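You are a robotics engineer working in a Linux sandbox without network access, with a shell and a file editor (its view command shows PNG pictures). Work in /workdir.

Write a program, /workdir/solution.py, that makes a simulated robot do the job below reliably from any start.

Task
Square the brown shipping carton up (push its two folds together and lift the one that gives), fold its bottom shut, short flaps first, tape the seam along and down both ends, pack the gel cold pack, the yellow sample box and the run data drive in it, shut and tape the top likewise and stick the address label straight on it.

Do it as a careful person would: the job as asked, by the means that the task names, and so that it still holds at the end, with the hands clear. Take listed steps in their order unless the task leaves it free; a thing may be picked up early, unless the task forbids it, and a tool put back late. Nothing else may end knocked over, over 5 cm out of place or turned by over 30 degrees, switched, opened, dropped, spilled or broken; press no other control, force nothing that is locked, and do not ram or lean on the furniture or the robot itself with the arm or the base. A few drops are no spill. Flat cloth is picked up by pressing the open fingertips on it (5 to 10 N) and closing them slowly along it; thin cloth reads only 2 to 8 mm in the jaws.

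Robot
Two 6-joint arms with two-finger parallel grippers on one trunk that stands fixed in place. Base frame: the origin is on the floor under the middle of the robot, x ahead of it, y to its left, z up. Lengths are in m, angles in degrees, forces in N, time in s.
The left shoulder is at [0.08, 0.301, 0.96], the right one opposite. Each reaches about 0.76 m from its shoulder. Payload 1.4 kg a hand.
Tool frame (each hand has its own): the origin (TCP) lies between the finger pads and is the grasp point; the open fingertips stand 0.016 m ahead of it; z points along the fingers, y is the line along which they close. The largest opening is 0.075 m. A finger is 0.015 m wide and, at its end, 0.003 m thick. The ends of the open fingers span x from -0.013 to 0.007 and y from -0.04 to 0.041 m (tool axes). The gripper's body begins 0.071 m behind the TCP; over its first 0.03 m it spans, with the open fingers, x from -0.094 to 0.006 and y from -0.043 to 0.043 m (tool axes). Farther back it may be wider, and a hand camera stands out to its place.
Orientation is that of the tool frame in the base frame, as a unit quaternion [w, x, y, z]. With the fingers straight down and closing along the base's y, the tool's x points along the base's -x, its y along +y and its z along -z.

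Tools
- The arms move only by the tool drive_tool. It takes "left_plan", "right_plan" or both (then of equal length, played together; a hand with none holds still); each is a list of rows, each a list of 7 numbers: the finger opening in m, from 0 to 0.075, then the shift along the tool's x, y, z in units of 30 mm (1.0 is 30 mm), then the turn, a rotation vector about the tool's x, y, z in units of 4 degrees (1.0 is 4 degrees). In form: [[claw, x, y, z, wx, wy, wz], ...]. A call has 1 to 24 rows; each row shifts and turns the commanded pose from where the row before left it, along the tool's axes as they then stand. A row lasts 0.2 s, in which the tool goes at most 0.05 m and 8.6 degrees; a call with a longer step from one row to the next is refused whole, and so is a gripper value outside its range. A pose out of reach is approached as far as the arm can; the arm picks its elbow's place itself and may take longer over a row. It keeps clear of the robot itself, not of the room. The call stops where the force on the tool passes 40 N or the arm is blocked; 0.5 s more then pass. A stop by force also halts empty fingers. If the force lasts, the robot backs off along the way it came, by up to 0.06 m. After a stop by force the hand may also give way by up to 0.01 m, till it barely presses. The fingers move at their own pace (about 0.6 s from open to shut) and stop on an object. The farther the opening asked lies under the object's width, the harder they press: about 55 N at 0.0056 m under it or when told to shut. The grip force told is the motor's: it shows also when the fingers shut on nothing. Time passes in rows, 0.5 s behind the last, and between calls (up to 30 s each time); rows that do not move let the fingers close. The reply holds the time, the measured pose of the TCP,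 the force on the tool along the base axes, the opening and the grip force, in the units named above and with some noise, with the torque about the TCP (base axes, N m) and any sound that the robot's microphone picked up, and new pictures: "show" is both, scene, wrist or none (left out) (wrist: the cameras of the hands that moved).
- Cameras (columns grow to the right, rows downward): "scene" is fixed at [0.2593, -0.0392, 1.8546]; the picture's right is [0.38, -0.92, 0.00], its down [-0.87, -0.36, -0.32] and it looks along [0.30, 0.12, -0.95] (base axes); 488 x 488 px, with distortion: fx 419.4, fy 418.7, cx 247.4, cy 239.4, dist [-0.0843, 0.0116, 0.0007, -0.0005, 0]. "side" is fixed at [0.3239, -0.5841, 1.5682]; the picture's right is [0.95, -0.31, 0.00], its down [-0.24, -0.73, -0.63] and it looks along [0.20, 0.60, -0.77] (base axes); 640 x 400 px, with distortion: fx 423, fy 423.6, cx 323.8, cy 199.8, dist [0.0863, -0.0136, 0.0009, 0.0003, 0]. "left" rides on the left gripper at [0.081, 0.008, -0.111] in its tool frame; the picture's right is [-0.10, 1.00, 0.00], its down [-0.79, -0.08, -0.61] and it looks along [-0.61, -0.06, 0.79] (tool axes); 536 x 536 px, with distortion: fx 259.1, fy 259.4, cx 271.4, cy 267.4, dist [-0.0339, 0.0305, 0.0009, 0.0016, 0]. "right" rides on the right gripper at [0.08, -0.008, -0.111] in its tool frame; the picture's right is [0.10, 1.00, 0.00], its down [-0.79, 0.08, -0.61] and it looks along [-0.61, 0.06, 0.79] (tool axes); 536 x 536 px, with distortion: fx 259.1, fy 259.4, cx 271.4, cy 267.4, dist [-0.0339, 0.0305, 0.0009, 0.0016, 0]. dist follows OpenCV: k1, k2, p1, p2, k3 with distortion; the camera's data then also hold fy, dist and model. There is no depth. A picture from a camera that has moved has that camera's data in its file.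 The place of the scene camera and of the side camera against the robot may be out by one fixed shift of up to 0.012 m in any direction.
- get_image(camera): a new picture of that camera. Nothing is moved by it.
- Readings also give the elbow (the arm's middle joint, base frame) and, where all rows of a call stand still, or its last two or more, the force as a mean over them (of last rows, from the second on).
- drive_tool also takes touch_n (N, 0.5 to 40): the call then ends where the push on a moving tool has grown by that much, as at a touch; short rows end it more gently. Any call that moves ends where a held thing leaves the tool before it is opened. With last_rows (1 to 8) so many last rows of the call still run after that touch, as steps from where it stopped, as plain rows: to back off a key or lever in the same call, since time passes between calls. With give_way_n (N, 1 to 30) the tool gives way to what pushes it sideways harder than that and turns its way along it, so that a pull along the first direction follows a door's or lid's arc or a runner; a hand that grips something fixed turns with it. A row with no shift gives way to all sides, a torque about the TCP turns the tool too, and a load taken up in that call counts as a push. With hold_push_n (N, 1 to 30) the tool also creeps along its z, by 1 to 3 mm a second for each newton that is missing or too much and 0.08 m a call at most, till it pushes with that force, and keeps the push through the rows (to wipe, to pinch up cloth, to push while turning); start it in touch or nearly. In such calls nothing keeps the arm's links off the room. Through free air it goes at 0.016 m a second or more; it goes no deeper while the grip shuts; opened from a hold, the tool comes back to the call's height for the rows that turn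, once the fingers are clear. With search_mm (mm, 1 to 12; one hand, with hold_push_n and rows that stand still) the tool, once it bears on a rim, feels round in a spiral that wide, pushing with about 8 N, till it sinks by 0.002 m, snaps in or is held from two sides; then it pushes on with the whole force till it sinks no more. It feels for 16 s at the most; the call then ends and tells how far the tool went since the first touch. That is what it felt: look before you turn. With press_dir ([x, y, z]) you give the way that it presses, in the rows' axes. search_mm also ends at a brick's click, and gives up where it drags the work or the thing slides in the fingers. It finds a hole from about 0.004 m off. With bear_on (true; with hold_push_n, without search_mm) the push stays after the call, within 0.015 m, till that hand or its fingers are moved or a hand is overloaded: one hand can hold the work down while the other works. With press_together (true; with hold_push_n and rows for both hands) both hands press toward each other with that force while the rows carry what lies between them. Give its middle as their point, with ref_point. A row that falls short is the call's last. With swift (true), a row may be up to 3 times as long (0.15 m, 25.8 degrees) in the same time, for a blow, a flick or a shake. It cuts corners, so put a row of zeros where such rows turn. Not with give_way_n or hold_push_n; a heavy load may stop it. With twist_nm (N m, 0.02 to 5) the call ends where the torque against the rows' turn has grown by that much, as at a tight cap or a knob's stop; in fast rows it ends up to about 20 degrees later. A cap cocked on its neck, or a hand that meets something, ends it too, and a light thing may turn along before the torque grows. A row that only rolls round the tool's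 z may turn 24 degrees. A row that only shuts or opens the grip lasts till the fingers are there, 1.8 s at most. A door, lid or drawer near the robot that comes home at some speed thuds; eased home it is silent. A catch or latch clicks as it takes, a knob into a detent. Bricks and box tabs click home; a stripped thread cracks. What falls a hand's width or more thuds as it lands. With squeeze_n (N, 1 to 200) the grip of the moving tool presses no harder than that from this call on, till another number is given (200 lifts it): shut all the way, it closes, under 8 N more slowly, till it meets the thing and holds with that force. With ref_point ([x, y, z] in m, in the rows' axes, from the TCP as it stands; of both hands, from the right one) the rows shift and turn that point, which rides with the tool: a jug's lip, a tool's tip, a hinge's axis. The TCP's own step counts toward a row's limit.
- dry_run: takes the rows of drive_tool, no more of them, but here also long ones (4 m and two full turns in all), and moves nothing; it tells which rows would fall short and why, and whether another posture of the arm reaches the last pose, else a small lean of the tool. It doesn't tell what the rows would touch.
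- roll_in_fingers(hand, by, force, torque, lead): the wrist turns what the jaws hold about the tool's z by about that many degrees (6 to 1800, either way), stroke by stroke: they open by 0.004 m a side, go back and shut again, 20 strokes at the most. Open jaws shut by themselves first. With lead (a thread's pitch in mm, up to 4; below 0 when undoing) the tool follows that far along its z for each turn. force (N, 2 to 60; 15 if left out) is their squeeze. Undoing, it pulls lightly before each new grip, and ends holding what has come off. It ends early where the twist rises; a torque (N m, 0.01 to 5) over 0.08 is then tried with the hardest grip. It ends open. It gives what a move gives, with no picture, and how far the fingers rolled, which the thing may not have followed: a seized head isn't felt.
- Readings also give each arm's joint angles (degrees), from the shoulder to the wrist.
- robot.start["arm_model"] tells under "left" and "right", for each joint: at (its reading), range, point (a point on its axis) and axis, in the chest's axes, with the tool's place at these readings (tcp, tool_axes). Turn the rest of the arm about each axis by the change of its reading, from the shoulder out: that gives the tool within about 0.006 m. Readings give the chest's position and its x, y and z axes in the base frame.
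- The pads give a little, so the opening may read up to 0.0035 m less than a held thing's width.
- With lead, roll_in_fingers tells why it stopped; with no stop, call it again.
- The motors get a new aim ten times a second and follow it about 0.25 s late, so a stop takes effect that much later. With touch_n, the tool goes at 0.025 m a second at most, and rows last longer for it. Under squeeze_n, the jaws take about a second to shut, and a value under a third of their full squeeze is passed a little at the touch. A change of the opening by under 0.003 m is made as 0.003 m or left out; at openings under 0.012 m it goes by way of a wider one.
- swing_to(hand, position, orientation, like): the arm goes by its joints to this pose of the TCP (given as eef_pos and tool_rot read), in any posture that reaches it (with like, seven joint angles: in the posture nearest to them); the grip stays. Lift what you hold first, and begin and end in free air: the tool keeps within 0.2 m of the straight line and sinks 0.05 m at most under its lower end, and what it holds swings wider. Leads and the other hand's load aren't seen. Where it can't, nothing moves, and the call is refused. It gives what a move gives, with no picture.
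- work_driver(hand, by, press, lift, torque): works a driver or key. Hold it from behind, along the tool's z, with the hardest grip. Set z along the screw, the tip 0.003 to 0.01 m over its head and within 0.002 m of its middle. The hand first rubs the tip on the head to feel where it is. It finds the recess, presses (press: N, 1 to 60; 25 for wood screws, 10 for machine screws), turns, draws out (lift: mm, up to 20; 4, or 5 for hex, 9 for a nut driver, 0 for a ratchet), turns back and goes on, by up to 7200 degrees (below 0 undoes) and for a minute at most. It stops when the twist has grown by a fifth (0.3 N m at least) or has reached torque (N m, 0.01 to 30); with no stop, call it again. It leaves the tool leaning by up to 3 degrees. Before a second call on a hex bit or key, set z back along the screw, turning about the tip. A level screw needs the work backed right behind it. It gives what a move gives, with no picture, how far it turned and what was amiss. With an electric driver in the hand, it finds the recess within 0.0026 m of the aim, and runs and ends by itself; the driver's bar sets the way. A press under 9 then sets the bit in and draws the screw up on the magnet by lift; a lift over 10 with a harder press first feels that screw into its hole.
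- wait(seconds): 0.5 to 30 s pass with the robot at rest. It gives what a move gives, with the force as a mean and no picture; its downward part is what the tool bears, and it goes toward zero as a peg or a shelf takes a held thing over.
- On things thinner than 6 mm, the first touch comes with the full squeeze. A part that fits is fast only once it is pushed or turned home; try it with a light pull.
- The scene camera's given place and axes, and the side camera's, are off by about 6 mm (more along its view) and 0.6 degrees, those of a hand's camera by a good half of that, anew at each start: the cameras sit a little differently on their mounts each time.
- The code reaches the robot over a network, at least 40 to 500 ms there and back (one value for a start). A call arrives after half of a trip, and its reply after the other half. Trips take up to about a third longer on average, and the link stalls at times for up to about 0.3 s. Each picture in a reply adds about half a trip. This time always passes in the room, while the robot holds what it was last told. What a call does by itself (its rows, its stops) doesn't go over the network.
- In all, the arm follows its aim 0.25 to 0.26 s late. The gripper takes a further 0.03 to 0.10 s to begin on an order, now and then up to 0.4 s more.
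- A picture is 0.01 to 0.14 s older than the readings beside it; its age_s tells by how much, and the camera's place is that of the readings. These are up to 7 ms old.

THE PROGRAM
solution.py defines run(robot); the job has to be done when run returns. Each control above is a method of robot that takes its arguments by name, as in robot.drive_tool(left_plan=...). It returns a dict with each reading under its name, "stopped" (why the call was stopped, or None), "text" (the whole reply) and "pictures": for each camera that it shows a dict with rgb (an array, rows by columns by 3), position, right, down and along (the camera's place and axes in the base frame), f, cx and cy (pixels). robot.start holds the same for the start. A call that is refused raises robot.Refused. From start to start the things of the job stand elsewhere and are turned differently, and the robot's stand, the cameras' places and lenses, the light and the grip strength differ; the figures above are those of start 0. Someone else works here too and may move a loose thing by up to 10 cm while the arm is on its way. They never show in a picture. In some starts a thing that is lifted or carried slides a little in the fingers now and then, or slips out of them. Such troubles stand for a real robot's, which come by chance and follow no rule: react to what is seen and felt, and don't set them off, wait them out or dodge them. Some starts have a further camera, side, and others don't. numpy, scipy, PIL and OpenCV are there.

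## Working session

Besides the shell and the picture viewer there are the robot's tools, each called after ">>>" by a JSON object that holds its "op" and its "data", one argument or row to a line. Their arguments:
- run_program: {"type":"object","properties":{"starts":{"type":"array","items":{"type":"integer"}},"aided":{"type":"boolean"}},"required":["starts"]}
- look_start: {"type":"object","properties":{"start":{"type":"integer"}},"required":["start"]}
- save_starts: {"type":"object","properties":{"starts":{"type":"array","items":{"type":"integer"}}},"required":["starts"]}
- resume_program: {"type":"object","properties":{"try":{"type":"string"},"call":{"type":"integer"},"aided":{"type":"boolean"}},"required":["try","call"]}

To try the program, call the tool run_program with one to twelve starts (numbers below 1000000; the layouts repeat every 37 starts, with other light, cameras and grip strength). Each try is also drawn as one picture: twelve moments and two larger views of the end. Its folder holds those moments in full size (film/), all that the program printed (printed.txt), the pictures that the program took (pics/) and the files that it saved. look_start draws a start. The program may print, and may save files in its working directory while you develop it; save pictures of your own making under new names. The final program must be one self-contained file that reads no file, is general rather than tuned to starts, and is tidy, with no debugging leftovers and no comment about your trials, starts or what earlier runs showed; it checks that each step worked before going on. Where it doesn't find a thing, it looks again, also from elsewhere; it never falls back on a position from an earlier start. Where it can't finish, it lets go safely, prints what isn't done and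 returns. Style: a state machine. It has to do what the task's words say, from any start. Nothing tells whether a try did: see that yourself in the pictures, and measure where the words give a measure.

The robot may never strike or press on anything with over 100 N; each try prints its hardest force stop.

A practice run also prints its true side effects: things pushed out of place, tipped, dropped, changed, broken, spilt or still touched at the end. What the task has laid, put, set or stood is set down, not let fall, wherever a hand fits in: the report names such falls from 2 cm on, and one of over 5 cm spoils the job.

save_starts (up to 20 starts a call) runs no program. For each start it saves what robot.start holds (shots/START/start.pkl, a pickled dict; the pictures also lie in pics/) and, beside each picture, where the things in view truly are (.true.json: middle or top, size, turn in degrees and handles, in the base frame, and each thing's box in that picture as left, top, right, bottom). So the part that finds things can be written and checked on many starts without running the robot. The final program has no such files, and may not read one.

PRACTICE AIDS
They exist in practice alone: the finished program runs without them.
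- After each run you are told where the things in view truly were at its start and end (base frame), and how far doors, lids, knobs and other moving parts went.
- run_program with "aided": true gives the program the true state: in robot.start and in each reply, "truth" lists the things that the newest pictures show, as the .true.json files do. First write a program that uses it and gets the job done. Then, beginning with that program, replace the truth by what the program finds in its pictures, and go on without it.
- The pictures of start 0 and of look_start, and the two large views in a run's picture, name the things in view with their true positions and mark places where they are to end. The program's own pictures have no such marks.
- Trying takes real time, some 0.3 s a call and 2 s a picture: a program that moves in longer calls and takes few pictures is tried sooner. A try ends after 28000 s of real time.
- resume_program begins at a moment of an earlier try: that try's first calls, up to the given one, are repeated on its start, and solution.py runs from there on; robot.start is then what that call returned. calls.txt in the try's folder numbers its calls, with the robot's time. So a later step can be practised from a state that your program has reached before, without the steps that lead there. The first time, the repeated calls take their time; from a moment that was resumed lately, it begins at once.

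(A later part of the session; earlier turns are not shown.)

```bash
cd /workdir && wc -l src/*.py && cat src/job.py
```

```text
   166 src/bench.py
    86 src/cam.py
   115 src/carton.py
    79 src/dev.py
    90 src/eyes.py
   209 src/job.py
   192 src/kin.py
   270 src/packer.py
   272 src/rig.py
   121 src/room.py
   115 src/see.py
   336 src/shaper.py
   253 src/taper.py
    99 src/things.py
   120 src/touch.py
    10 src/x1.py
  2533 total


class Job:
    """The state machine: each state does one step, checks it, and names the next state."""

    def __init__(self, robot):
        self.bench = bench = Bench(robot)
        self.arms, self.mover, self.folder, self.gun = bench.arms, Mover(bench), Folder(bench), Gun(bench)
        self.squarer, self.taper, self.packer, self.labeller = Squarer(bench), Taper(bench, self.gun), Packer(bench), Labeller(bench)
        self.visits, self.broken_off, self.uncreased, self.setbacks = Counter(), None, SIDES, 0
        self.to_do = ["square the carton up", "shut and tape its bottom", *("pack the " + name for name in SIZES),
                      "shut and tape its top", "stick the label on", "put the tape gun back"]

    def tick_off(self, part):
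        if part in self.to_do:
            self.to_do.remove(part)
            self.visits, self.setbacks = Counter(), 0

    def survey(self):
        self.bench.survey()
        return "square"

    def square(self):
        angle = self.bench.carton.angles[0]
        if angle < 30:
            self.squarer.make_room()
            self.squarer.open(min(1.3, 0.9 + 0.1 * self.visits["square"]))
        elif angle < 84:
            self.squarer.bend()
        else:
            self.tick_off("square the carton up")
            return "stand_up"
        return "square"

    def foldable(self, x):
        """How well the open tube stands at a spot for its first folds."""
        return min(self.folder.plan(Inverted(x, (0,) * 4), SHORT, locking)[0] for locking in (True, False))

    def stand_up(self):
        lying = self.bench.carton
        goal, _ = self.mover.station(lambda x: min(self.foldable(x), self.mover.plan_tip(x)[0]), range(-10, 41, 5))
        self.mover.tip(goal)
        return "lock_walls" if self.bench.see_carton(Inverted(goal, (0,) * 4), lying).HEIGHT else "square"

    def lock_walls(self):
        """The short flaps are bent in between the long ones, where they keep the walls square."""
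        self.mover.bring(self.foldable, range(-10, 41, 5))
        self.folder.fold(SHORT, vec(66, 66))
        return "lock_walls" if self.bench.see_carton().is_loose() else "short_flaps"

    def short_flaps(self):
        """The short flaps are bent far in, so that they spring back no higher than level."""
        box = self.bench.carton
        next_up = SIDES if box.LEGS else self.uncreased[-1:]
        if not box.LEGS and self.packer.jutting(next_up[0])[0] > self.free_jut():
            return "shift_goods"
        self.mover.bring(lambda x: self.folder.plan(box._replace(spot=x), SHORT)[0], range(-10, 41, 5))
        reached = self.folder.fold(SHORT, vec(*(158 if side in next_up else 118 for side in SIDES)))
        self.bench.see_carton()
        self.uncreased = [side for side, angle in zip(SIDES, reached) if side in self.uncreased and angle < 151 - 3 * self.setbacks]
        self.setbacks += any(side in self.uncreased for side in next_up)
        return "short_flaps" if self.uncreased else "long_flaps"

    def free_jut(self):
        """How far the goods may reach from the middle toward a short flap that is to swing past it."""
        return 0.049 - 0.005 * self.setbacks

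    def shift_goods(self):
        box, (_, name) = self.bench.carton, self.packer.jutting(self.uncreased[-1])
        self.mover.bring(lambda x: min(1.5 * self.packer.plan_shift(box._replace(spot=x), self.packer.tops[name])[0],
                                       self.folder.plan(box._replace(spot=x), SHORT)[0]), range(-10, 41, 5))
        self.packer.shift(self.uncreased[-1], self.free_jut())
        return "short_flaps"

    def long_flaps(self):
        box = self.bench.carton
        self.mover.bring(lambda x: min(self.taper.plan(box._replace(spot=x))[0], self.folder.plan(box._replace(spot=x), LONG)[0]),
                         range(42, 82, 3), self.taper.limits)
        if min(self.bench.carton.angles[::2]) > 36:
            return "take_gun"
        self.folder.fold(LONG, vec(90, 90))
        jammed = max(self.bench.see_carton().angles[::2]) < 15
        self.uncreased, self.setbacks = SIDES, self.setbacks + jammed
        return "short_flaps" if jammed else "long_flaps"

    def take_gun(self):
        """A gun that can't be taken the other way round where it lies is first laid where it can."""
        if self.gun.park is None:
            self.gun.find_park()
        if self.gun.in_hand() or self.gun.ratings(self.bench.sight("tape gun", "right")[None], REVERSED).max() < 0:
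            self.gun.lay(self.gun.park)
            return "take_gun"
        self.gun.take(REVERSED)
        return "tape"

    def tape(self):
        if not self.gun.in_hand():
            return "take_gun"
        self.gun.measure()
        if self.taper.plan(self.bench.carton)[0] < -0.05 * self.visits["tape"]:
            self.gun.lay(self.gun.park)
            return "long_flaps"
        self.taper.tape()
        return "park_gun"

    def park_gun(self):
        self.gun.lay(self.gun.park)
        box = self.bench.see_carton()
        if min(box.angles[::2]) < 70 or not self.taper.holds():
            return "long_flaps"
        self.tick_off("shut and tape its " + ("bottom" if box.LEGS else "top"))
        return "turn_over" if box.LEGS else "take_label"

    def handy(self, x):
        """How well the open carton stands at a spot for being packed and for its first folds."""
        box = Upright(x, (0,) * 4)
        return min(self.packer.rating(box), self.folder.plan(box, SHORT)[0])

    def turn_over(self):
        box, grips = self.bench.carton, both(lambda side: on_wall(SHORT[side], -0.033, -SIGN[side] * 0.007))
        land = Upright.HEIGHT - Inverted.HEIGHT + 2 * 0.033
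        self.mover.bring(lambda x: self.mover.plan(grips, x, 0.08, land, box._replace(spot=x))[0], range(10, 46, 5))
        goal, _ = self.mover.station(lambda x: min(self.handy(x), self.mover.plan(grips, x, 0.08, land)[0]), range(-10, 41, 5))
        self.mover.convey(grips, goal, 6.5, 0.08, land)
        self.bench.note_carton(Upright(goal, (0,) * 4))
        unturned = box._replace(spot=self.bench.see_carton().spot)
        if not shows_tape(self.bench.views, unturned):
            return "pack"
        self.bench.note_carton(unturned)
        return "turn_over"

    def pack(self):
        for name in self.packer.contents():
            self.tick_off("pack the " + name)
        if len(self.packer.packed) == len(SIZES):
            self.packer.see_tops()
            return "short_flaps"
        if "left" in self.bench.held:
            self.packer.place()
        else:
            self.mover.bring(self.handy, range(-10, 41, 5))
            self.bench.stand_aside("right")
            self.packer.fetch()
        return "pack"

    def take_label(self):
        box, pinch = self.bench.carton, self.labeller.plan_draw()[1]
        self.mover.bring(lambda x: self.labeller.plan(box._replace(spot=x), pinch)[0], range(10, 82, 5))
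        self.labeller.draw()
        return "lay_label"

    def lay_label(self):
        if self.labeller.lay(1.2 ** (self.visits["lay_label"] - 1)):
            return "stick_label"
        return "lay_label" if "right" in self.bench.held else "take_label"

    def stick_label(self):
        self.labeller.stick()
        if self.labeller.on_carton() is None:
            self.labeller.hold(self.labeller.pinch)
            return "lay_label"
        self.tick_off("stick the label on")
        return "tidy"

    def tidy(self):
        self.bench.stand_aside("left")
        if not self.gun.put_back():
            return "tidy"
        self.tick_off("put the tape gun back")
        self.bench.stand_aside("right")
        return "done"

    def recover(self):
        self.bench.withdraw()
        if self.bench.carton is not None:
            self.bench.see_carton()
        return self.broken_off

    def step(self, state):
        self.visits[state] += 1
        if self.visits[state] > 12:
            raise GiveUp("the step %s didn't succeed" % state)
        try:
            return getattr(self, state)()
        except Again as reason:
            log('!! again', str(reason)); DEV['again'] -= 1 #D
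            if DEV['again'] < 0: raise #D
            if state != "recover":
                self.broken_off = state
            return "recover"

    def give_up(self):
        """Set down whatever is held and leave with open hands, as far as each of these can still be done."""
        for act in (self.bench.withdraw, self.packer.put_back, self.tidy, *(lambda side=side: self.bench.let_go(side, 0.075) for side in SIDES)):
            try:
                act()
            except (GiveUp, Again, self.arms.robot.Refused) as reason:
                print("While letting go:", reason)


def run(robot):
    job, state = Job(robot), "survey"
    try:
        while state != "done":
            state = job.step(state)
        print("The carton is packed, taped and labelled.")
    except (GiveUp, robot.Refused) as reason:
        job.give_up()
        print("Stopped because %s. Not done: %s." % (reason, ", ".join(job.to_do) or "nothing"))
```

```bash
cd /workdir && cat src/bench.py src/eyes.py src/things.py
```

```text
class Bench:
    """The arms, the cameras and what is known of the things on the table."""

    def __init__(self, robot):
        FAULTS.update(both(lambda side: np.zeros(12)))
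        self.room = Room()
        self.arms = Arms(robot, self.room)
        self.eyes = Eyes(self.arms)
        self.places, self.held, self.views = {}, {}, []
        self.carton, self.brink, self.doubted = None, None, False
        self.room.put("table", pose((0.7, 0, TABLE - 0.05)), (1.1, 2, 0.1))
        self.room.put("unseen low", pose((0.7, 0, TABLE)), (1, 2, 0.2))
        self.room.put("unseen far", pose((1.1, 0, TABLE)), (1, 2, 0.56))

    def note(self, name, F):
        self.places[name] = F
        self.room.swap(name, [(F @ pose(middle), size) for middle, size in BULK[name]])

    def note_carton(self, carton):
        self.carton = carton
        self.room.swap("carton", carton.blocks())

    def take_up(self, side, name, held, balls, weight=0.0, middle=(0, 0, 0), tip=None):
        """Note a thing as held: its frame in the tool's, and in its own frame its bulk, middle and working point."""
        self.held[side] = name, held
        self.room.drop(name)
        self.arms.carry(side, [(*apply(held, ball[:3]), ball[3]) for ball in balls], weight, apply(held, middle),
                        TIP if tip is None else apply(held, tip))

    def let_go(self, side, opening):
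        self.held.pop(side, None)
        self.arms.carry(side)
        self.arms.trim[side] = np.zeros(6)
        self.arms.relax(side)
        self.arms.grip(side, opening, squeeze_n=200)

    def withdraw(self):
        """Note where a thing has slipped out, and lift both hands off whatever they are near."""
        arms, lifts, targets = self.arms, np.arange(0, 0.23, 0.02), {}
        for side in filter(arms.emptied, SIDES):
            name, held = self.held.pop(side)
            arms.carry(side)
            self.note(name, on_table(spot(arms.at(side) @ held)))
        for side in SIDES:
            if side not in self.held and arms.width(side) > arms.claw[side] + 0.001:
                self.let_go(side, 0.07)
            T = np.array([moved(arms.at(side), lift * UP) for lift in lifts])
            Q, margin = ik_rows(side, T)
            gap = np.minimum(self.room.clearance(side, Q, arms.width(side)), 0.03)
            targets[side] = T[np.argmax(gap - lifts / 50 - (margin < min(0, margin[0])))]
        arms.move(targets, 0.012)

    def floor_room(self, spots, footprint, overhang, skip=()):
        """For each spot, how far the points of a footprint keep from other things and from hanging too far over."""
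        points = footprint @ spins(2, spots[:, 2]).transpose(0, 2, 1) + frames(spots)[:, None, :3, 3]
        inside = apply(inv(self.brink), points)[..., 0] + overhang
        return np.minimum(self.room.distance(points, ("table", "carton") + skip), inside).min(1)

    def stand_aside(self, *sides):
        self.arms.go({side: aside(side) for side in sides})

    def look_at(self, point, sides, distance, swerve=0.0, dip=60.0):
        targets, balls = {}, both(self.arms.balls)
        for side in sides:
            other = balls[other_side(side)] if targets or len(sides) == 1 else None
            targets[side] = self.eyes.lookout(side, point, distance, -swerve * SIGN[side], dip, other)
            balls[side] = self.room.posed(side, targets[side], 0.075)
        self.arms.go(targets)
        return self.eyes.look(*sides)

    def calibrate(self):
        """Find the flat carton and measure the arms and cameras against it."""
        for swerve in (10, 30, -10):
            views = self.look_at(vec(0.45, 0.05, TABLE), SIDES, 0.45, swerve)
            self.stand_aside(*SIDES)
            before = self.eyes.overview()
            sightings = (find(some, THINGS["flat carton"], vec(0.45, 0.1, 0), vec(0.25, 0.3, 70))
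                         for some in (before, views[:1], views[1:]))
            carton = next((F for F in sightings if F is not None), None)
            if carton is None:
                continue
            for side in SIDES:
                views += self.eyes.tour(side, apply(carton, (0, -0.085, 0.01)), 6)
                self.stand_aside(side)
            after = self.eyes.overview()
            again = find(after, THINGS["flat carton"], spot(carton), vec(0.12, 0.12, 30))
            log('carton', spot(carton), again is not None and spot(again)) #D
            if (again is None or np.abs(again - carton)[:2, 3].max() < 0.006) and self.eyes.calibrate(views + after, carton):
                self.note_carton(find_carton(views + after, Tube(spot(carton), (2,)))[0])
                return views + after
        raise GiveUp("the flat carton wasn't seen well enough")

    def survey(self):
        views = self.calibrate()
        self.brink, fixed = find_brink(views), views[-len(self.eyes.fixed):]
        log('brink', spot(self.brink), *find_brink.last) #D
        areas = [(["leaflet"], SIDES, vec(0.7, 0.1, 0), vec(0.2, 0.3, 35)),
                 (list(SIZES), ["left"], vec(0.45, 0.5, 0), vec(0.3, 0.3, 90)),
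                 (["tape gun", "address label"], ["right"], vec(0.42, -0.36, 0), vec(0.27, 0.3, 50))]
        for names, sides, centre, span in areas:
            for swerve, dip in ((10, 70), (35, 60), (-25, 60)):
                near = self.look_at(vec(*centre[:2], TABLE), sides, 0.48, swerve, dip)
                for name in names:
                    F = find(fixed + near, THINGS[name], centre, span)
                    self.told(name, F) #D
                    if F is not None:
                        self.note(name, F)
                names = [name for name in names if name not in self.places]
                if not names:
                    break
            else:
                raise GiveUp("the %s wasn't found" % names[0])
        self.note("tool board", self.places["address label"])
        self.note("goods board", self.places["yellow sample box"])
        self.room.drop("unseen")

    def overview_of(self, name):
        """The fixed cameras' pictures, with the carton masked out where it stands before a thing."""
        views = self.eyes.overview()
        for view in views:
            if np.linalg.norm((view.T - self.carton.frame)[:3, 3]) < np.linalg.norm((view.T - self.places.get(name, view.T))[:3, 3]):
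                view.clear &= ~view.cover(self.carton.polygons())
        return views

    def sight(self, name, side):
        """Look at a thing from near by, with the hand that is to take it; farther round if it isn't there."""
        centre = spot(self.places[name])
        for swerve, dip, distance, span in ((0, 75, 0.3, (0.02, 0.02, 15)), (0, 75, 0.45, (0.13, 0.13, 180)),
                                            (35, 60, 0.48, (0.2, 0.2, 180)), (-35, 60, 0.48, (0.2, 0.2, 180))):
            views = self.look_at(self.places[name][:3, 3], [side], distance, swerve, dip) + self.overview_of(name)
            for some in (views, views[:1]):
                F = find(some, THINGS[name], centre, vec(*span))
                self.told(name, F) #D
                if F is not None:
                    self.note(name, F)
                    return F
        raise GiveUp("the %s wasn't found again" % name)

    def see_carton(self, *guesses):
        """Look at the carton with all cameras and note which of the guesses it is, and where."""
        guesses, views = guesses or [self.carton], []
        for swerve, dip in ((25, 45), (0, 60), (45, 35)):
            free = [side for side in SIDES if not len(self.room.load[side])]
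            views += self.look_at(guesses[0].polygons().mean((0, 1)), free, 0.47, swerve, dip) + self.eyes.overview()
            for span in (None, vec(0.13, 0.13, 50)):
                carton, share = max((find_carton(views, guess, span) for guess in guesses), key=lambda found: found[1])
                carton, share = find_carton(views, carton)
                self.told_carton(carton, share) #D
                if share > (0.65 if span is None else 0.5):
                    self.note_carton(carton)
                    self.views = views
                    return carton
        raise GiveUp("the carton wasn't recognised")

    def approach(self, targets, name="carton"):
        """Go to poses close to a thing, and make sure that it is still there. A doubt is raised only once in a row."""
        self.arms.go(targets)
        marks, F = (card_marks(self.carton), on_table(self.carton.spot)) if name == "carton" else (THINGS[name].marks, self.places[name])
        views = self.overview_of(name) + self.eyes.look(*targets)
        here, best = (search(views, marks, spot(F), span, (0.02, 15))[1] for span in (vec(0.005, 0.005, 2), vec(0.11, 0.11, 30)))
        log('glance', name, 'p%d' % DEV['pic'], here, best) #D
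        self.doubted = best > 1.1 * here and not self.doubted
        if self.doubted:
            raise Again("the %s has been moved" % name)


def base_per_zero(side):
    """The arms read true with their fingers straight down, so errors of the joints' zeros come with one of the base."""
    places = [(vec(0.06, 0.3 * SIGN[side], z) + rz(a) @ vec(r, 0, 0), aim(a, 0))
              for a in (-40, 0, 40) for r in (0.25, 0.35, 0.45) for z in (0.78, 0.92)]
    Q = ik_rows(side, np.array([pose(p, R) for p, R in places]), AS_READ)[0]
    tips = np.array([arm_points(side, Q, 1e-4 * row)[4][:, :3, 3].ravel() for row in np.eye(13, 12)])
    J = (tips[:12] - tips[12]).T
    return -np.linalg.lstsq(J[:, :6], J[:, 6:], rcond=None)[0]


class Eyes:
    """Takes pictures, each with the true place of its camera and with the arms masked out."""

    def __init__(self, arms):
        self.arms, start = arms, arms.robot.start
        self.fixed = [name for name in start["pictures"] if name not in SIDES]
        self.mount = {name: np.zeros(6) for name in [*self.fixed, *SIDES]}

    def look(self, *names):
        arms, views = self.arms, []
        for name in names:
            joints = arms.joints(name) if name in SIDES else None
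            view = Camera(arms.call("get_image", camera=name)["pictures"][name], name, joints)
            view.T = view.place(self.mount[name])
            for side in SIDES:
                centres, radii = arms.balls(side)
                view.hide(centres[0], radii + (0.001 if side == name else 0.006))
            views.append(view)
        return views

    def overview(self):
        return self.look(*self.fixed)

    def viewpoints(self, side, point, distances, other):
        """Tool poses from which a hand's camera looks down on a point, and the ways in which it looks."""
        ways = ATTITUDES @ vec(-sin(19), 0, cos(19))
        R, ways = ATTITUDES[ways[:, 2] < -0.3], ways[ways[:, 2] < -0.3]
        T = poses(point - ways * np.resize(distances, len(R))[:, None] - R @ hand_balls(0)[-2, :3], R)
        good = rate(self.arms.room, side, [T], 0.075, others=[other], touch=()) > 0.95
        return T[good], ways[good]

    def lookout(self, side, point, distance, swerve, dip, other):
        """A tool pose that shows a point from the arm's own side, or from so many degrees round it."""
        wanted = rz(heading(point - vec(0.06, 0.3 * SIGN[side], 0)) + swerve) @ vec(cos(dip), 0, -sin(dip))
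        for share in (1, 0.85, 0.7):
            T, ways = self.viewpoints(side, point, share * distance, other)
            if len(T):
                return T[np.argmax(ways @ wanted - np.abs(ik_rows(side, T)[0][:, 5]) / 600)]
        return self.arms.at(side)

    def tour(self, side, point, count):
        """Pictures of a point from postures that differ as much as may be."""
        T, ways = self.viewpoints(side, point, np.linspace(0.32, 0.42, 7), self.arms.balls(other_side(side)))
        T = T[ways[:, 2] < -0.6]
        Q = ik_rows(side, np.concatenate([self.arms.at(side)[None], T]))[0] * vec(1.5, 1.5, 1, 1, 1, 0.6)
        chosen, views, last = [0], [], 0
        for _ in range(count):
            chosen.append(np.linalg.norm(Q[:, None] - Q[chosen], axis=2).min(1).argmax())
        for _ in range(count):
            chosen.remove(last)
            last = min(chosen, key=lambda i: np.abs(Q[i] - Q[last]).max())
            self.arms.go({side: T[last - 1]})
            views += self.look(side)
        return views

    def calibrate(self, views, carton):
        """Learn the faults of the arms and the seats of all cameras from pictures of the flat carton."""
        names, (colour, panels), coupling = list(self.mount), THINGS["flat carton"].parts[0], both(base_per_zero)
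        spread = [0.015, 0.015, 1.5] + [0.002, 0.002, 0.002, 0.3, 0.3, 0.2, 0.5, 0.8, 0.6, 2.5, 1.5, 1.5] * 2
        for name in names:
            spread += [0.003, 0.003, 0.006, 0.35, 0.35, 0.35] if name in SIDES else [0.008, 0.008, 0.012, 0.5, 0.5, 0.5]

        def unpack(x):
            faults = {side: v + np.r_[coupling[side] @ v[6:], np.zeros(6)] for side, v in zip(SIDES, x[3:27].reshape(2, 12))}
            return faults, dict(zip(names, x[27:].reshape(-1, 6)))

        def scene(x):
            (faults, mount), polygons = unpack(x), apply(on_table(x), panels)
            return [(view, view.place(mount[view.name], faults.get(view.name)), colour, polygons) for view in views]

        x, _, share = fit_edges(scene, np.r_[spot(carton), np.zeros(len(spread) - 3)], spread, (45, 30, 16, 8, 4, 4))
        if share > 0.78:
            faults, self.mount = unpack(x)
            FAULTS.update(faults)
            for view in views:
                view.T = view.place(self.mount[view.name])
        self.last = x, share; log('calibration', share, x[:3], *FAULTS.values()) #D
        return share > 0.78


# What a thing looks like in its frame on the table: points with their colours, polygons whose silhouette is the
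# border of a colour, how finely (m, degrees) it has to be searched for, and the least score that counts as found.
Thing = namedtuple("Thing", "marks parts grain least")


def rectangle(x0, x1, y0, y1, z):
    return np.array([[(x0, y0, z), (x1, y0, z), (x1, y1, z), (x0, y1, z)]])


def plate(length, width, z):
    return rectangle(-length / 2, length / 2, -width / 2, width / 2, z)


def disc(x, y, z, radius):
    return np.array([[(x + radius * cos(a), y + radius * sin(a), z) for a in range(0, 360, 18)]])


def prism(top, foot):
    """The upright faces under a polygon."""
    a, b = top[0], np.roll(top[0], -1, 0)
    return np.stack([a, b, b * (1, 1, 0) + foot * UP, a * (1, 1, 0) + foot * UP], 1)


def solid(top, foot):
    return np.concatenate([top, prism(top, foot)])


def around(polygons, count=4):
    return outline(polygons, count)[:, 0]


def flat_carton():
    """The frame is that of the front wall, which lies underneath; the left wall and the back wall lie on top."""
    panels = np.concatenate([rectangle(-0.051, 0.051, -0.291, -0.05, 0), rectangle(-0.051, 0.051, -0.05, 0.121, 0),
                             rectangle(-0.1372, 0.1372, -0.2876, -0.0527, 0), rectangle(-0.1335, 0.1335, -0.0472, 0.1173, 0)])
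    panels[..., 2] = 0.0137 - 0.035 * np.maximum(panels[..., 1] + 0.05, 0)
    marks = [("lit card", around(rectangle(-0.12, 0.12, -0.275, 0.105, 0.012), 8)),
             ("lit card", around(rectangle(-0.06, 0.06, -0.2, 0.03, 0.012))),
             ("plain", around(rectangle(-0.16, 0.16, -0.31, 0.14, 0.005), 8))]
    return Thing(marks, [("lit card", panels)], (0.03, 12), 0.6)


def labelled_block(name, foot, ground):
    colour, (length, width, top) = SHADES[name], SIZES[name] + foot * UP
    marks = [(colour, around(plate(length - 0.014, width - 0.01, top))), ("white", around(plate(0.62 * length, 0.028, top), 3)),
             (ground, around(plate(length + 0.04, width + 0.025, BOARD), 3))]
    parts = [("white", plate(0.71 * length, 0.0375, top + 0.001)), (colour, solid(plate(length - 0.004, width - 0.002, top), foot))]
    return Thing(marks, parts, (0.012, 20), 0.5)


def tape_gun():
    """The frame lies under the middle of the handle, with x toward the nose."""
    hub, handle = disc(0.13, 0.027, 0.0595, 0.0375), rectangle(-0.059, 0.069, -0.01, 0.01, 0.0505)
    marks = [("blue", around(disc(0.13, 0.027, 0.059, 0.027))), ("orange", around(disc(0.13, 0.027, 0.058, 0.046))),
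             ("blue", around(rectangle(-0.05, 0.06, -0.004, 0.004, 0.05)))]
    return Thing(marks, [("blue", hub), ("blue", solid(handle, 0.019))], (0.015, 12), 0.42)


def address_label(height, ground):
    marks = [("white", around(rectangle(0.012, 0.05, -0.032, 0.032, height))), ("white", around(plate(0.107, 0.069, height))),
             ("blue", around(rectangle(-0.009, 0.001, -0.028, 0.028, height))),
             (ground, around(rectangle(-0.015, 0.07, -0.048, 0.048, height))[:12])]
    return Thing(marks, [("white", plate(0.114, 0.076, height))], (0.01, 15), 0.45)


def laid_label(sign):
    """The label on the shut carton, known only by the side that lies off the glossy tape."""
    label = address_label(0.105, "card")
    return label._replace(marks=[(colour, points[sign * points[:, 1] > -0.012]) for colour, points in label.marks])


def leaflet():
    """The frame lies at the middle of the foot of the printed face, which leans back along x."""
    def face(inset):
        height = np.array([inset, 0.265 - inset, 0.265 - inset, inset])
        return np.column_stack([height * LEAN, vec(-1, -1, 1, 1) * (0.21 - inset), height])[None]

    marks = [("paper", around(face(0.008), 6)), ("dark", around(rectangle(-0.02, -0.008, -0.23, 0.23, 0), 6))]
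    return Thing(marks, [("paper", face(0))], (0.015, 6), 0.5)


BOARD, LABEL_HEIGHT, LEAN = 0.005, 0.081, 0.54
SIZES = {"gel cold pack": vec(0.115, 0.056, 0.024), "yellow sample box": vec(0.085, 0.056, 0.04),
         "run data drive": vec(0.11, 0.054, 0.018)}
SHADES = dict(zip(SIZES, ("blue", "yellow", "dark")))
THINGS = {name: labelled_block(name, BOARD, "grey") for name in SIZES}
THINGS.update({"flat carton": flat_carton(), "tape gun": tape_gun(), "leaflet": leaflet(),
               "address label": address_label(LABEL_HEIGHT, "dark")})

# Blocks (middle, size) that fill each thing, in its frame.
BULK = {name: [((0, 0, BOARD + size[2] / 2), size)] for name, size in SIZES.items()}
BULK["tool board"] = [((0.055, 0.075, 0), (0.34, 0.29, 2 * BOARD))]
BULK["goods board"] = [((0, 0, 0), (0.18, 0.28, 2 * BOARD))]
BULK["tape gun"] = [((0.005, 0, 0.034), (0.13, 0.024, 0.035)), ((0.13, 0.027, 0.034), (0.1, 0.1, 0.058)),
                    ((0.21, -0.02, 0.034), (0.08, 0.05, 0.058))]
BULK["address label"] = [((0.026, 0, 0.042), (0.12, 0.12, 0.078)), ((0, 0, LABEL_HEIGHT), (0.114, 0.076, 0.002))]
BULK["leaflet"] = [((0.1 + 0.012 * i, 0, 0.022 + 0.044 * i), (0.19 - 0.024 * i, 0.42, 0.044)) for i in range(6)]
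```

```bash
cd /workdir && cat src/see.py src/carton.py; cat lib.py | head -120
```

```text
def on_table(x):
    return pose((x[0], x[1], TABLE), rz(x[2]))


def frames(spots):
    return poses(spots * (1, 1, 0) + TABLE * UP, spins(2, spots[:, 2]))


def spot(T):
    return vec(T[0, 3], T[1, 3], heading(T[:3, 0]))


def showing(views, colour, points):
    """For each point, how much of a colour the pictures show there, and how many of them show the point."""
    total = count = 0
    for view in views:
        uv, seen = view.project(points)
        total, count = total + seen * view.like(colour)[view.index(uv)], count + seen
    return (total + 0.1) / (count + 0.3), count


def search(views, marks, centre, span, grain):
    """The spot on the table within a span round a centre where a thing's marks best meet their colours."""
    random, grain = np.random.default_rng(0), vec(grain[0], *grain)
    X = centre + span * random.uniform(-1, 1, (int(np.prod(2 * np.asarray(span) / grain + 1)) + 100, 3))
    for shrink in (0.7, 0.5, 0.3, 0.15, 0.07, 0):
        R, places = spins(2, X[:, 2]).transpose(0, 2, 1), X[:, None] * (1, 1, 0) + TABLE * UP
        shares = [showing(views, colour, points @ R + places)[0].mean(1) for colour, points in marks]
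        score = np.exp(np.log(shares).mean(0))
        best = X[np.argsort(-score)[:30]]
        X = np.vstack([best, np.repeat(best, 12, 0) + random.normal(0, shrink, (360, 3)) * np.minimum(grain, span)])
    return best[0], score.max()


def outline(polygons, count=8):
    """Samples along the sides of polygons: for each the point, one a little along and one a little inside."""
    sides = (np.roll(polygons, -1, 1) - polygons)[:, :, None]
    count = max(1, 4 * count // polygons.shape[1])
    p = polygons[:, :, None] + sides * ((np.arange(count) + 0.5) / count)[:, None]
    return np.stack([p, p + 0.01 * sides, p + 0.01 * (polygons.mean(1)[:, None, None] - p)], 3).reshape(-1, 3, 3)


def find_edges(view, T, colour, polygons, reach):
    """Where a colour ends near the silhouette of polygons: which samples, their pixels, normals and weights."""
    uv, seen = view.project(outline(polygons), T)
    normal = (uv[:, 1] - uv[:, 0])[:, ::-1] * (1, -1)
    normal *= -np.sign(((uv[:, 2] - uv[:, 0]) * normal).sum(1, keepdims=True))
    normal /= np.linalg.norm(normal, axis=1, keepdims=True) + 1e-9
    which = np.flatnonzero(seen[:, 0] & ~view.cover(polygons, T)[view.index(uv[:, 0] + 2.2 * normal)])
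    uv, normal, t = uv[which, 0], normal[which], np.arange(-reach - 3, reach + 4)
    if not len(which):
        return which, uv, normal, np.zeros(0)
    grid = (uv[:, None] + normal[:, None] * t[:, None]).astype(np.float32)
    strip = cv2.remap(view.rgb, grid[..., 0], grid[..., 1], cv2.INTER_LINEAR, borderMode=cv2.BORDER_REPLICATE)
    like, slope = likeness(strip, colour), np.linalg.norm(np.gradient(strip.astype(float), axis=1), axis=2)
    contrast = np.maximum((like[:, :-6] + like[:, 1:-5]) / 2 - np.minimum(like[:, 5:-1], like[:, 6:]), 0)
    score = contrast * slope[:, 3:-3] * np.exp(-0.7 * (t[3:-3] / reach) ** 2) * view.clear[view.index(grid[:, 6:])]
    rows, best = np.arange(len(uv)), score.argmax(1)
    before, peak, after = (slope[rows, best + k] for k in (2, 3, 4))
    shift = best - reach + np.clip((after - before) / (2 * np.maximum(2 * peak - before - after, 1e-3)), -1, 1)
    weight = (contrast[rows, best] > 0.25) * np.clip(score[rows, best] / 8 - 0.2, 0, 1)
    return which, uv + normal * shift[:, None], normal, weight


def fit_edges(scene, x, spread, reaches):
    """Bend unknowns, each within about its spread, till silhouettes lie on the pictures' edges.

    scene(x) lists (view, its pose, colour, polygons). Gives the unknowns, the doubt left in each, and the share of
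    the visible silhouettes that lies on an edge.
    """
    middle, spread = np.array(x, float), np.asarray(spread, float)
    x = middle.copy()

    def misses(x):
        return np.concatenate([((view.project(outline(polygons)[which, 0], T)[0] - pixels) * normal).sum(1)
                               for (view, T, _, polygons), (which, pixels, normal, _) in zip(scene(x), found)])

    for reach in reaches:
        found = [find_edges(*entry, reach) for entry in scene(x)]
        weight, miss = np.concatenate([edges[3] for edges in found]), misses(x)
        J = np.column_stack([misses(x + d) - miss for d in np.diag(spread * 1e-3)]) * 1e3
        step, scale = np.zeros(len(x)), max(1.0, reach / 5)
        for _ in range(6):
            w = weight / (scale ** 2 + (miss + J @ step) ** 2) / 3
            step = np.linalg.solve(J.T * w @ J + np.eye(len(x)), (middle - x) / spread - J.T * w @ miss)
        x, miss = x + step * spread, miss + J @ step
    doubt = np.sqrt(np.diag(np.linalg.inv(J.T * w @ J + np.eye(len(x))))) * spread
    return x, doubt, ((weight > 0) & (np.abs(miss) < 2.5)).sum() / max(len(miss), 1)


def find(views, thing, centre, span):
    """The frame on the table of a thing that lies within a span round a spot, or None."""
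    x, score = search(views, thing.marks, centre, span, thing.grain)
    x, doubt, share = fit_edges(lambda x: [(view, view.T, colour, apply(on_table(x), polygons))
                                           for view in views for colour, polygons in thing.parts],
                                x, (0.01, 0.01, 6), (9, 8, 5, 4, 3))
    find.last = x, score, doubt, share #D
    return on_table(x) if score > thing.least and share > 0.3 else None


def find_brink(views):
    """The frame of the table's front edge: the line on its top that shows as an edge in all the pictures."""
    X = np.array([(x, 0, yaw) for x in np.arange(0.14, 0.44, 0.004) for yaw in np.arange(-12, 12.1, 0.75)])
    pairs = np.array([[(x, y, 0) for y in np.arange(-0.5, 0.5, 0.025)] for x in (-0.006, 0.006)])
    points = np.array([apply(on_table(x), pairs) for x in X])
    total, count = 0, 100
    for view in views:
        uv, seen = view.project(points)
        grey = np.log(cv2.GaussianBlur(view.rgb.mean(2), (0, 0), 1) + 15)[view.index(uv)]
        seen = (seen & (view.like("card")[view.index(uv)] < 0.3)).all(1)
        total, count = total + (seen * np.minimum(np.abs(grey[:, 0] - grey[:, 1]), 0.4)).sum(1), count + seen.sum(1)
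    find_brink.last = (total / count).max(), np.median(total / count) #D
    return on_table(X[np.argmax(total / count)])


FLAP, TOP, END = 0.085, 0.0525, 0.124
SHORT, LONG = {"left": 1, "right": 3}, {"left": 0, "right": 2}

# Where tape has to lie on each face of the standing carton: from, to, and the face's normal.
TAPED = {"seam": ((0, -0.115, TOP), (0, 0.115, TOP), UP)}
TAPED.update({side + " end": ((0, y * END, TOP - 0.016), (0, y * END, TOP - 0.045), (0, y, 0)) for side, y in SIGN.items()})


def hinge(k):
    """Frame of an upper flap's crease (x outward, z up): k counts the walls round, the even ones being long."""
    return pose((0, 0, 0), rz(90 * k)) @ pose((0.122, 0, 0.047) if k % 2 else (0.087, 0, 0.0505))


def on_wall(k, height, along=0.0):
    """A point on the outside of a wall of the standing carton, and the wall's normal."""
    H = hinge(k)
    return apply(H, (0.002, along, height - H[2, 3])), H[:3, 0]


def on_flap(k, angle, radius):
    F = hinge(k) @ pose((0, 0, 0), ry(-angle))
    return apply(F, (0.002, 0, radius)), F[:3, 0]


class Carton(namedtuple("Carton", "spot angles")):
    """The carton in one of its shapes: where it is (x, y, heading) and the angles of its creases."""

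    HEIGHT = 0.0

    @property
    def frame(self):
        return moved(on_table(self.spot), self.HEIGHT * UP)

    def blocks(self, frame=None):
        frame = self.frame if frame is None else frame
        return [(frame @ T, size) for T, size in self.sheets()]

    def polygons(self, inset=0.0):
        corners = np.array([(1, -1, -1), (1, 1, -1), (1, 1, 1), (1, -1, 1)])
        return np.array([apply(T, corners * (np.array(size) / 2 - inset)) for T, size in self.blocks()])

    def touch(self, point, normal, turn=np.eye(3)):
        return Touch(apply(self.frame, point), self.frame[:3, :3] @ normal, self.blocks(), turn)


class Tube(Carton):
    """Lying on its front wall, under whose middle the frame is; its one angle is 0 when flat and 90 when square."""

    def sheets(self):
        lean = 0.172 * vec(0, -cos(self.angles[0]), sin(self.angles[0]))
        ring = vec(0, 0, 0.002) + np.outer((-1, 1, 1, -1), (0, 0.121, 0)) + np.outer((0, 0, 1, 1), lean)
        return [(pose((a + b) / 2, axes(b - a, np.cross(b - a, (1, 0, 0)))), (0.004, 0.27, np.linalg.norm(b - a)))
                for a, b in zip(ring, np.roll(ring, -1, 0))]


class Upright(Carton):
    """Standing on its shut bottom. The frame is amid the walls, y along the seam; the angles are the upper flaps'."""

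    HEIGHT, LEGS = 0.0525, 0.0

    def is_loose(self):
        """Whether no flap keeps the walls square yet."""
        return self.LEGS > 0 and max(self.angles) < 20

    def sheets(self):
        sheets = []
        for k, angle in enumerate(self.angles):
            width, height = 0.176 if k % 2 else 0.246, 0.101 + self.LEGS
            sheets.append((hinge(k) @ pose((0, 0, -height / 2)), (0.004, width, height)))
            sheets.append((hinge(k) @ pose(ry(-angle) @ UP * FLAP / 2, ry(-angle)), (0.004, width - 0.01, FLAP)))
        return sheets


class Inverted(Upright):
    """Standing bottom up on its open top flaps."""

    HEIGHT, LEGS = 0.1355, FLAP


def card_marks(carton):
    return [("card", around(carton._replace(spot=np.zeros(3)).polygons(0.008), 3) - TABLE * UP)]


def shows_tape(views, carton, face="seam"):
    """Whether a stripe that is redder than the card runs along the seam of the shut carton, or down one of its ends.
    None if no picture shows that face."""
    (start, end, normal), shares = TAPED[face], []
    points = apply(carton.frame, np.linspace(start, end, 20) + np.outer((-0.05, -0.008, 0.008, 0.05), (1, 0, 0))[:, None])
    for view in views:
        uv, seen = view.project(points)
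        if seen.all(0).sum() > 11 and unit(apply(inv(carton.frame), view.T[:3, 3]) - start) @ normal > 0.15:
            red, green, _ = cv2.GaussianBlur(view.rgb + 10.0, (0, 0), 1.5)[view.index(uv[:, seen.all(0)])].T
            redness = np.array([np.log(red / green) / 0.025, (red - green) / green.mean(1, keepdims=True) / 0.06])
            shares.append((redness[..., 1:3] - redness[..., ::3] > 1).all((0, 2)).mean())
    shows_tape.last = np.round(shares, 2) #D
    return max(shares) > 0.82 if shares else None


def find_carton(views, guess, span=None):
    """A guess at the carton fitted to the pictures, and the share of its outline that they bear out."""
    def shaped(x):
        return guess._replace(spot=x[:3], angles=x[3:-1])

    def scene(x):
        F, askew = shaped(x).frame, np.eye(4)
        askew[1, 0] = x[-1] * (guess.HEIGHT > 0)
        polygons = apply(F @ askew @ inv(F), shaped(x).polygons())
        return [(view, view.T, "card", polygons) for view in views]

    start = guess.spot if span is None else search(views, card_marks(guess), guess.spot, span, (0.025, 12))[0]
    x, _, share = fit_edges(scene, np.r_[start, guess.angles, 0], [0.02, 0.02, 8, *[8] * len(guess.angles), 0.05], (28, 16, 9, 5, 4))
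    find_carton.askew = x[-1] #D
    return shaped(x), share
import os
def log(*a): pass
for f in open('/workdir/src/order').read().split(): exec(compile(open('/workdir/src/'+f).read(),f,'exec'))
import pickle,glob,json
np.set_printoptions(precision=3,suppress=True,linewidth=200)
def pk(run,i): return pickle.load(open(glob.glob(f'/workdir/runs/{run}*/p{int(i):03d}_*.pkl')[0],'rb'))
from tab import truth
def start(s): return pickle.load(open(f'/workdir/shots/{s}/start.pkl','rb'))
def grid_img(ims,cols,name='a'):
    h=max(i.shape[0] for i in ims); w=max(i.shape[1] for i in ims)
    ims=[cv2.copyMakeBorder(np.ascontiguousarray(i),0,h-i.shape[0]+1,0,w-i.shape[1]+1,0) for i in ims]
    while len(ims)%cols: ims.append(ims[0]*0)
    cv2.imwrite(f'/workdir/v/{name}.png',np.vstack([np.hstack(ims[i:i+cols]) for i in range(0,len(ims),cols)])[...,::-1])
def tag(im,t): im=np.ascontiguousarray(im); cv2.putText(im,str(t),(3,14),0,.5,(255,255,0),1); return im
def cam(run,i):
    d=pk(run,i); f=glob.glob(f'/workdir/runs/{run}*/p{int(i):03d}_*.png')[0]; d['rgb']=cv2.imread(f)[...,::-1].copy(); return Camera(d),d
def cuboid(T,size):
    P=apply(T,np.array([(x,y,z) for x in(-.5,.5) for y in(-.5,.5) for z in(-.5,.5)])*size)
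    return [(P[i],P[j]) for i in range(8) for j in range(i) if bin(i^j).count('1')==1]
def draw(im,c,segs,col=(255,0,0),k=1,T=None):
    for a,b in segs:
        uv,ok=c.project(np.linspace(a,b,8),T)
        for i in range(7):
            if ok[i] and ok[i+1]: cv2.line(im,tuple((((uv[i]+.5)*k-.5)*16).astype(int)),tuple((((uv[i+1]+.5)*k-.5)*16).astype(int)),col,1,cv2.LINE_AA,4)
    return im
def flat_frame(T):
    g=lambda n:T.get('brown shipping carton '+n,T.get(n))
    c=np.array(T['brown shipping carton']['centre']); w=g('back wall')
    yaw=heading(c-w['pivot'])-90 if w else T['brown shipping carton']['yaw']+90
    return pose(vec(*c[:2],0.74),rz(yaw))
def gun_frame(T):
    t=T['blue tape gun']; return pose(t['handles'][0], rz(heading(np.array(t['centre']) - t['handles'][0]) - 10.5))
def sample(c,P,image=None):
    uv,seen=c.project(P); uv=uv.astype(np.float32); return cv2.remap(c.rgb if image is None else image,uv[...,0],uv[...,1],cv2.INTER_LINEAR),seen
def start_views(s,names=('scene','side'),room=Room()):
    st=start(s); V=[]
    for n in names:
        c=Camera(st['pictures'][n],n)
        for k in SIDES:
            b=room.balls(k,ik(k,read_pose(st,k),AS_READ)[0],.075); c.hide(b[0][0],b[1]+.004)
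        V.append(c)
    return V
def polys(im,c,P,col=(255,0,0),k=1,T=None): return draw(im,c,[(p[i-1],p[i]) for p in P for i in range(len(p))],col,k,T)
def true_spot(T,n):
    if n=='flat carton': return spot(flat_frame(T)) if 'brown shipping carton' in T else None
    if n=='tape gun': return spot(gun_frame(T)) if 'blue tape gun' in T else None
    if n in T: return vec(*T[n]['centre'][:2],T[n]['yaw']+90*(n=='address label'))
def run_views(run,ids=None,room=Room()):
    V=[]
    for f in sorted(glob.glob(f'/workdir/runs/{run}/p[0-9]*.pkl') or glob.glob(f'/workdir/runs/{run}_*/p[0-9]*.pkl')):
        i=int(f.split('/')[-1][1:4]); n=f.split('_')[-1][:-4]
        if ids is not None and i not in ids: continue
        d=pickle.load(open(f,'rb')); d['rgb']=cv2.imread(f[:-3]+'png')[...,::-1].copy(); q=both(lambda k:ik(k,read_pose(d['r'],k),AS_READ)[0])
        c=Camera(d,n,q.get(n)); c.i=i; c.d=d
        if 'faults' in d: FAULTS.update(d['faults']); c.T=c.place(d['mount'][n]); room.load=d['load']
        for k in SIDES: b=room.balls(k,q[k],d['r'][k+'_grip_width']); c.hide(b[0][0],b[1]+(.001 if k==n else .006))
        V.append(c)
    return V
def bare_eyes(names=('scene','side')):
    e=Eyes.__new__(Eyes); e.fixed=list(names); e.mount={n:np.zeros(6) for n in (*names,*SIDES)}; FAULTS.update(both(lambda k:np.zeros(12))); return e
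def tri(V,px):
    A=np.zeros((3,3)); b=np.zeros(3)
    for v,p in zip(V,px): d=v.rays(vec(*p)); M=np.eye(3)-np.outer(d,d); A+=M; b+=M@v.T[:3,3]
    return np.linalg.solve(A,b)
def why(room,side,T,op=0,other=None,skip=(),touch=('carton','table')):
    q,m=ik(side,T); c,r=room.balls(side,q,op); N=['tip']*2+['fin']*2+['fb']*4+['body']*4+['motor','cam','brk']+['load']*len(room.load[side])+['m5','wrist','pitch','elbow','fore','fore','fore','up','up','up','sh']; o=[]
    for n in room.blocks:
        if n.startswith(skip): continue
        R=Room(); R.blocks={n:room.blocks[n]}; g=(R.distance(c[0])-r)[:-1]
        if n.startswith(touch): g[:4]=1
        o.append((round(float(g.min()),3),n,N[g.argmin()]))
    o.append((round(float(apart((c[:,:-10],r[:-10]),(c[:,-3:],r[-3:]+.02))[0]),3),'own'))
    if other is not None: o.append((round(float(apart(shy((c,r)),shy(other))[0]),3),'other'))
    return q.round(),round(m),sorted(o)[:2]
def job_at(run,n,pic=None):
    """Job restored from a snapshot, readings of a picture (else the told joints)"""
    class R: start=start(0)
    job=Job(R); d,f,_=pickle.load(open(sorted(glob.glob(f'/workdir/runs/{run}*/s{n:04d}_*.pk'),key=os.path.getmtime)[-1],'rb')); FAULTS.update(f)
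    P=dict(job=job,bench=job.bench,arms=job.arms,room=job.bench.room,eyes=job.bench.eyes,**{k:v for k,v in vars(job).items() if k in('gun','packer','labeller','taper')})
    for m,o in P.items():
        for k,v in d.get(m,{}).items(): setattr(o,k,globals()[v[1]](*v[2]) if isinstance(v,tuple) and len(v)==3 and isinstance(v[0],str) else v)
    a=job.arms; a.reply=pk(run,pic)['r'] if pic else {**a.reply,**{k+'_joint angles':np.insert(a.told[k],2,0) for k in SIDES},**{k+'_grip_width':a.claw[k] for k in SIDES}}
    return job
import re
def sees(run):
    """(last picture id, carton, share, truth text) of the last fit for each look"""
    o={}
    for l in open(glob.glob(f'/workdir/runs/{run}*/log.txt')[0]):
        m=re.match(r'SEE p(\d+) (\w+) (\[.*?\]) (\[.*?\]) ([\d.]+) \|(.*)',l)
        if m: o[int(m[1])]=(int(m[1]),globals()[m[2]](np.array(eval(m[3])),eval(m[4])),float(m[5]),m[6])
    return list(o.values())
def bare_views(run,ids,room=Room()):
    V=run_views(run,ids)
    for v in V:
        v.clear[:]=True; r=v.d['r']
        for k in SIDES: b=room.balls(k,ik(k,read_pose(r,k),AS_READ)[0],r[k+'_grip_width']); v.hide(b[0][0],b[1]+(.001 if k==v.name else .006))
    return V
```

```bash
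cd /workdir && ls runs/091_start176 | head -60; cat m.sh; ./m.sh 091_start176 4 0.7 17 18 19 20 21 22 23 24; cat src/dev.py
```

```text
calls.txt
film
film.png
log.txt
p001_left.pkl
p001_left.png
p002_right.pkl
p002_right.png
p003_scene.pkl
p003_scene.png
p004_side.pkl
p004_side.png
p005_left.pkl
p005_left.png
p006_left.pkl
p006_left.png
p007_left.pkl
p007_left.png
p008_left.pkl
p008_left.png
p009_left.pkl
p009_left.png
p010_left.pkl
p010_left.png
p011_right.pkl
p011_right.png
p012_right.pkl
p012_right.png
p013_right.pkl
p013_right.png
p014_right.pkl
p014_right.png
p015_right.pkl
p015_right.png
p016_right.pkl
p016_right.png
p017_scene.pkl
p017_scene.png
p018_side.pkl
p018_side.png
p019_left.pkl
p019_left.png
p020_right.pkl
p020_right.png
p021_left.pkl
p021_left.png
p022_right.pkl
p022_right.png
p023_left.pkl
p023_left.png
p024_right.pkl
p024_right.png
pics
printed.txt
s0000_survey.pk
solution.py
#!/bin/bash
# m.sh run cols scale ids...   (ids: numbers of my own pictures, or a camera name for all of it)
cd /workdir; d=$(ls -d runs/$1*); c=$2; s=$3; shift 3; f=""
for i in "$@"; do if [[ $i =~ ^[0-9]+$ ]]; then f="$f $(ls $d/p$(printf %03d $i)_*.png)"; else f="$f $(ls $d/p[0-9]*_$i.png)"; fi; done
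python3 mont.py v/a.png $c $s $f


import pickle, time, base64, zlib, traceback
from PIL import Image
LOG = open('log.txt', 'w'); DEV = dict(n=0, pic=0, T={}, fresh={})
def log(*a):
    print(*[np.round(x, 3).tolist() if isinstance(x, np.ndarray) else (round(float(x), 3) if isinstance(x, (float, np.floating)) else x) for x in a], file=LOG, flush=True)
_call = Arms.call
def call(s, name, **a):
    try: r = _call(s, name, **a)
    except s.robot.Refused as e: log('  >>refused', name, str(e)[:150]); raise
    DEV['n'] += 1
    for t in r.get('truth', []): k = t['name'].replace('brown shipping carton ', ''); DEV['T'][k] = t; DEV['fresh'][k] = DEV['n']
    extra = [l for l in r['text'].split('\n') if not l.startswith(('time', 'left_', 'right_', 'chest', 'stops so')) and 'allow a turn' not in l and l != 'heard: rip']
    if extra and name != 'get_image': log('  >>#%d' % DEV['n'], [e[:200] for e in extra])
    for c, p in (r.get('pictures') or {}).items():
        DEV['pic'] += 1; f = 'p%03d_%s' % (DEV['pic'], c); Image.fromarray(p['rgb']).save(f + '.png', compress_level=1)
        pickle.dump(dict({k: v for k, v in p.items() if k != 'rgb'}, r={k: v for k, v in s.reply.items() if k not in ('pictures', 'arm_model')}, T=DEV['T'], fresh=DEV['fresh'], n=DEV['n'], state=DEV.get('state'), faults=FAULTS, mount=DEV['job'].bench.eyes.mount, load=s.room.load), open(f + '.pkl', 'wb'))
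    return r
Arms.call = call
def true_spot(n):
    T = DEV['T']; k = {'flat carton': 'brown shipping carton', 'tape gun': 'blue tape gun', 'leaflet': 'carton leaflet'}.get(n, n)
    if k not in T or DEV['fresh'][k] < DEV['n'] - 4: return None
    t = T[k]
    if n == 'tape gun': return vec(*t['handles'][0][:2], heading(np.array(t['centre']) - t['handles'][0]) - 10.5)
    x = vec(*t['centre'][:2], t['yaw'] + (0 if n in SIZES else 90))
    return spot(on_table(x) @ pose((-0.091, 0, 0))) if n == 'leaflet' else x
def told(s, n, F):
    x, score, doubt, share = find.last; t = true_spot(n); e = None if t is None else vec(*(x - t)[:2] * 1000, wrap(x[2] - t[2], 180)).round()
    log('!! find' if F is None or (e is not None and np.abs(e).max() > 7) else 'find', n, 'p%d' % DEV['pic'], x, 'err', e, round(float(score), 2), round(float(share), 2), F is not None)
Bench.told = told

def true_carton():
    """(description, frame of the wall centre with x toward the top flaps)"""
    T = DEV['T']; f = lambda n: round(T[n]['now']) if n in T and DEV['fresh'][n] > DEV['n'] - 5 else None
    if 'back wall' not in T: return []
    c = T['brown shipping carton']; i = T.get('inside'); o = ['wall', f('back wall') and 180 - f('back wall')]
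    if c['centre'][2] < 0.76: o = ['front', vec(*c['centre'][:2], wrap(c['yaw'] + 90, 180))] + o
    elif i: o = ['in', vec(*i['top'], wrap(i['yaw'] + 90 - 30, 180) + 30), 'tilt', c.get('tilt')] + o
    for e in ('bottom', 'top'):
        a = [f('%s %s flap' % (n, e)) for n in ('left', 'right', 'front', 'back')]
        if any(a): o += [e[0], a]
    return o
def told_carton(s, c, share): log('SEE', 'p%d' % DEV['pic'], type(c).__name__, c.spot, np.round(c.angles), round(float(share), 2), 'sk', round(find_carton.askew * 57), '|', *true_carton())
def peek(s, tag, picture=True):
    a, B = s.arms, s.carton.frame
    if not DEV.get('peek') or DEV['state'] not in DEV['peek']: return
    if picture: a.call('get_image', camera=s.eyes.fixed[-1])
    log('  ', tag, *[x for k in SIDES for x in (k[0], (apply(inv(B), a.point(k)) * 1000).round(), (B[:3, :3].T @ a.spring(k)).round())], *(['p%d' % DEV['pic']] + true_carton() if picture else []))
Bench.told_carton, Bench.peek = told_carton, peek
def told_item(s, n):
    b = s.bench; b.eyes.look('left'); t = DEV['T'][n]; B = b.carton.frame
    log('item', n[:6], 'p%d' % DEV['pic'], (apply(inv(B), t['centre']) * 1000).round(), 'yaw', round(wrap(t['yaw'] - b.carton.spot[2] - 90, 180)), 'tilt', t.get('tilt'), t.get('foot_top_z'), 'tcp', (apply(inv(B), s.arms.at('left')[:3, 3]) * 1000).round(), s.arms.spring('left').round(), DEV['n'] - DEV['fresh'][n], *true_carton()[:2])
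def told_label(s, tag):
    b = s.bench; tag == 'true' or b.eyes.look(b.eyes.fixed[-1]); t = DEV['T']['address label']; B = b.carton.frame if tag not in ('pinched', 'out') else b.places['address label']
    log('label', tag, 'p%d' % DEV['pic'], (apply(inv(B), t['centre']) * 1000).round(), 'yaw', round(wrap(t['yaw'] - heading(B[:3, 0]), 90)), 'tilt', t.get('tilt'), 'tcp', (apply(inv(B), s.arms.at('right')[:3, 3]) * 1000).round(), s.arms.width('right'), s.arms.spring('right').round(), DEV['n'] - DEV['fresh']['address label'])
Packer.told, Labeller.told = told_item, told_label
def parts(job): return dict(job=job, bench=job.bench, arms=job.arms, room=job.bench.room, eyes=job.bench.eyes, **{k: v for k, v in vars(job).items() if k in ('gun', 'packer', 'labeller', 'taper')})
def plain(v): return not (hasattr(v, '__dict__') and not isinstance(v, (dict, tuple)))
def snapshot(job):
    d = {n: {k: (('@', type(v).__name__, tuple(v)) if isinstance(v, Carton) else v) for k, v in vars(o).items() if plain(v) and k not in ('reply', 'robot', 'views', 'entries')} for n, o in parts(job).items()}
    return pickle.dumps((d, FAULTS, {k: v for k, v in DEV.items() if k in ('n', 'pic', 'T', 'fresh', 'state')}))
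def restore(job, data):
    d, faults, dev = pickle.loads(data); FAULTS.update(faults); DEV.update(dev)
    for n, o in parts(job).items():
        for k, v in d.get(n, {}).items(): setattr(o, k, globals()[v[1]](*v[2]) if isinstance(v, tuple) and len(v) == 3 and isinstance(v[0], str) else v)
    return dev['state']
def dev_run(robot, saved=None, stop=(), peek=(), first=None, again=0, most=3):
    DEV['job'] = job = Job(robot); state = 'survey'; t0 = time.time()
    if saved: state = restore(job, zlib.decompress(base64.b64decode(saved)))
    state = first or state; DEV['peek'] = peek; DEV['again'] = again
    try:
        while state != 'done':
            DEV['state'] = state; open('s%04d_%s.pk' % (DEV['n'], state), 'wb').write(snapshot(job))
            log('STATE', state, '#%d' % DEV['n'], 'sim', round(job.arms.reply['time']), 'real', round(time.time() - t0), 'cpu', round(time.process_time()))
            if state in stop or job.visits[state] >= most + 3 * (state in ('square', 'take_gun', 'pack', 'short_flaps')): break
            state = job.step(state)
    except Exception: log('!! END', traceback.format_exc()[-500:])
    log('END', state, '#%d' % DEV['n'], 'real', round(time.time() - t0))
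```

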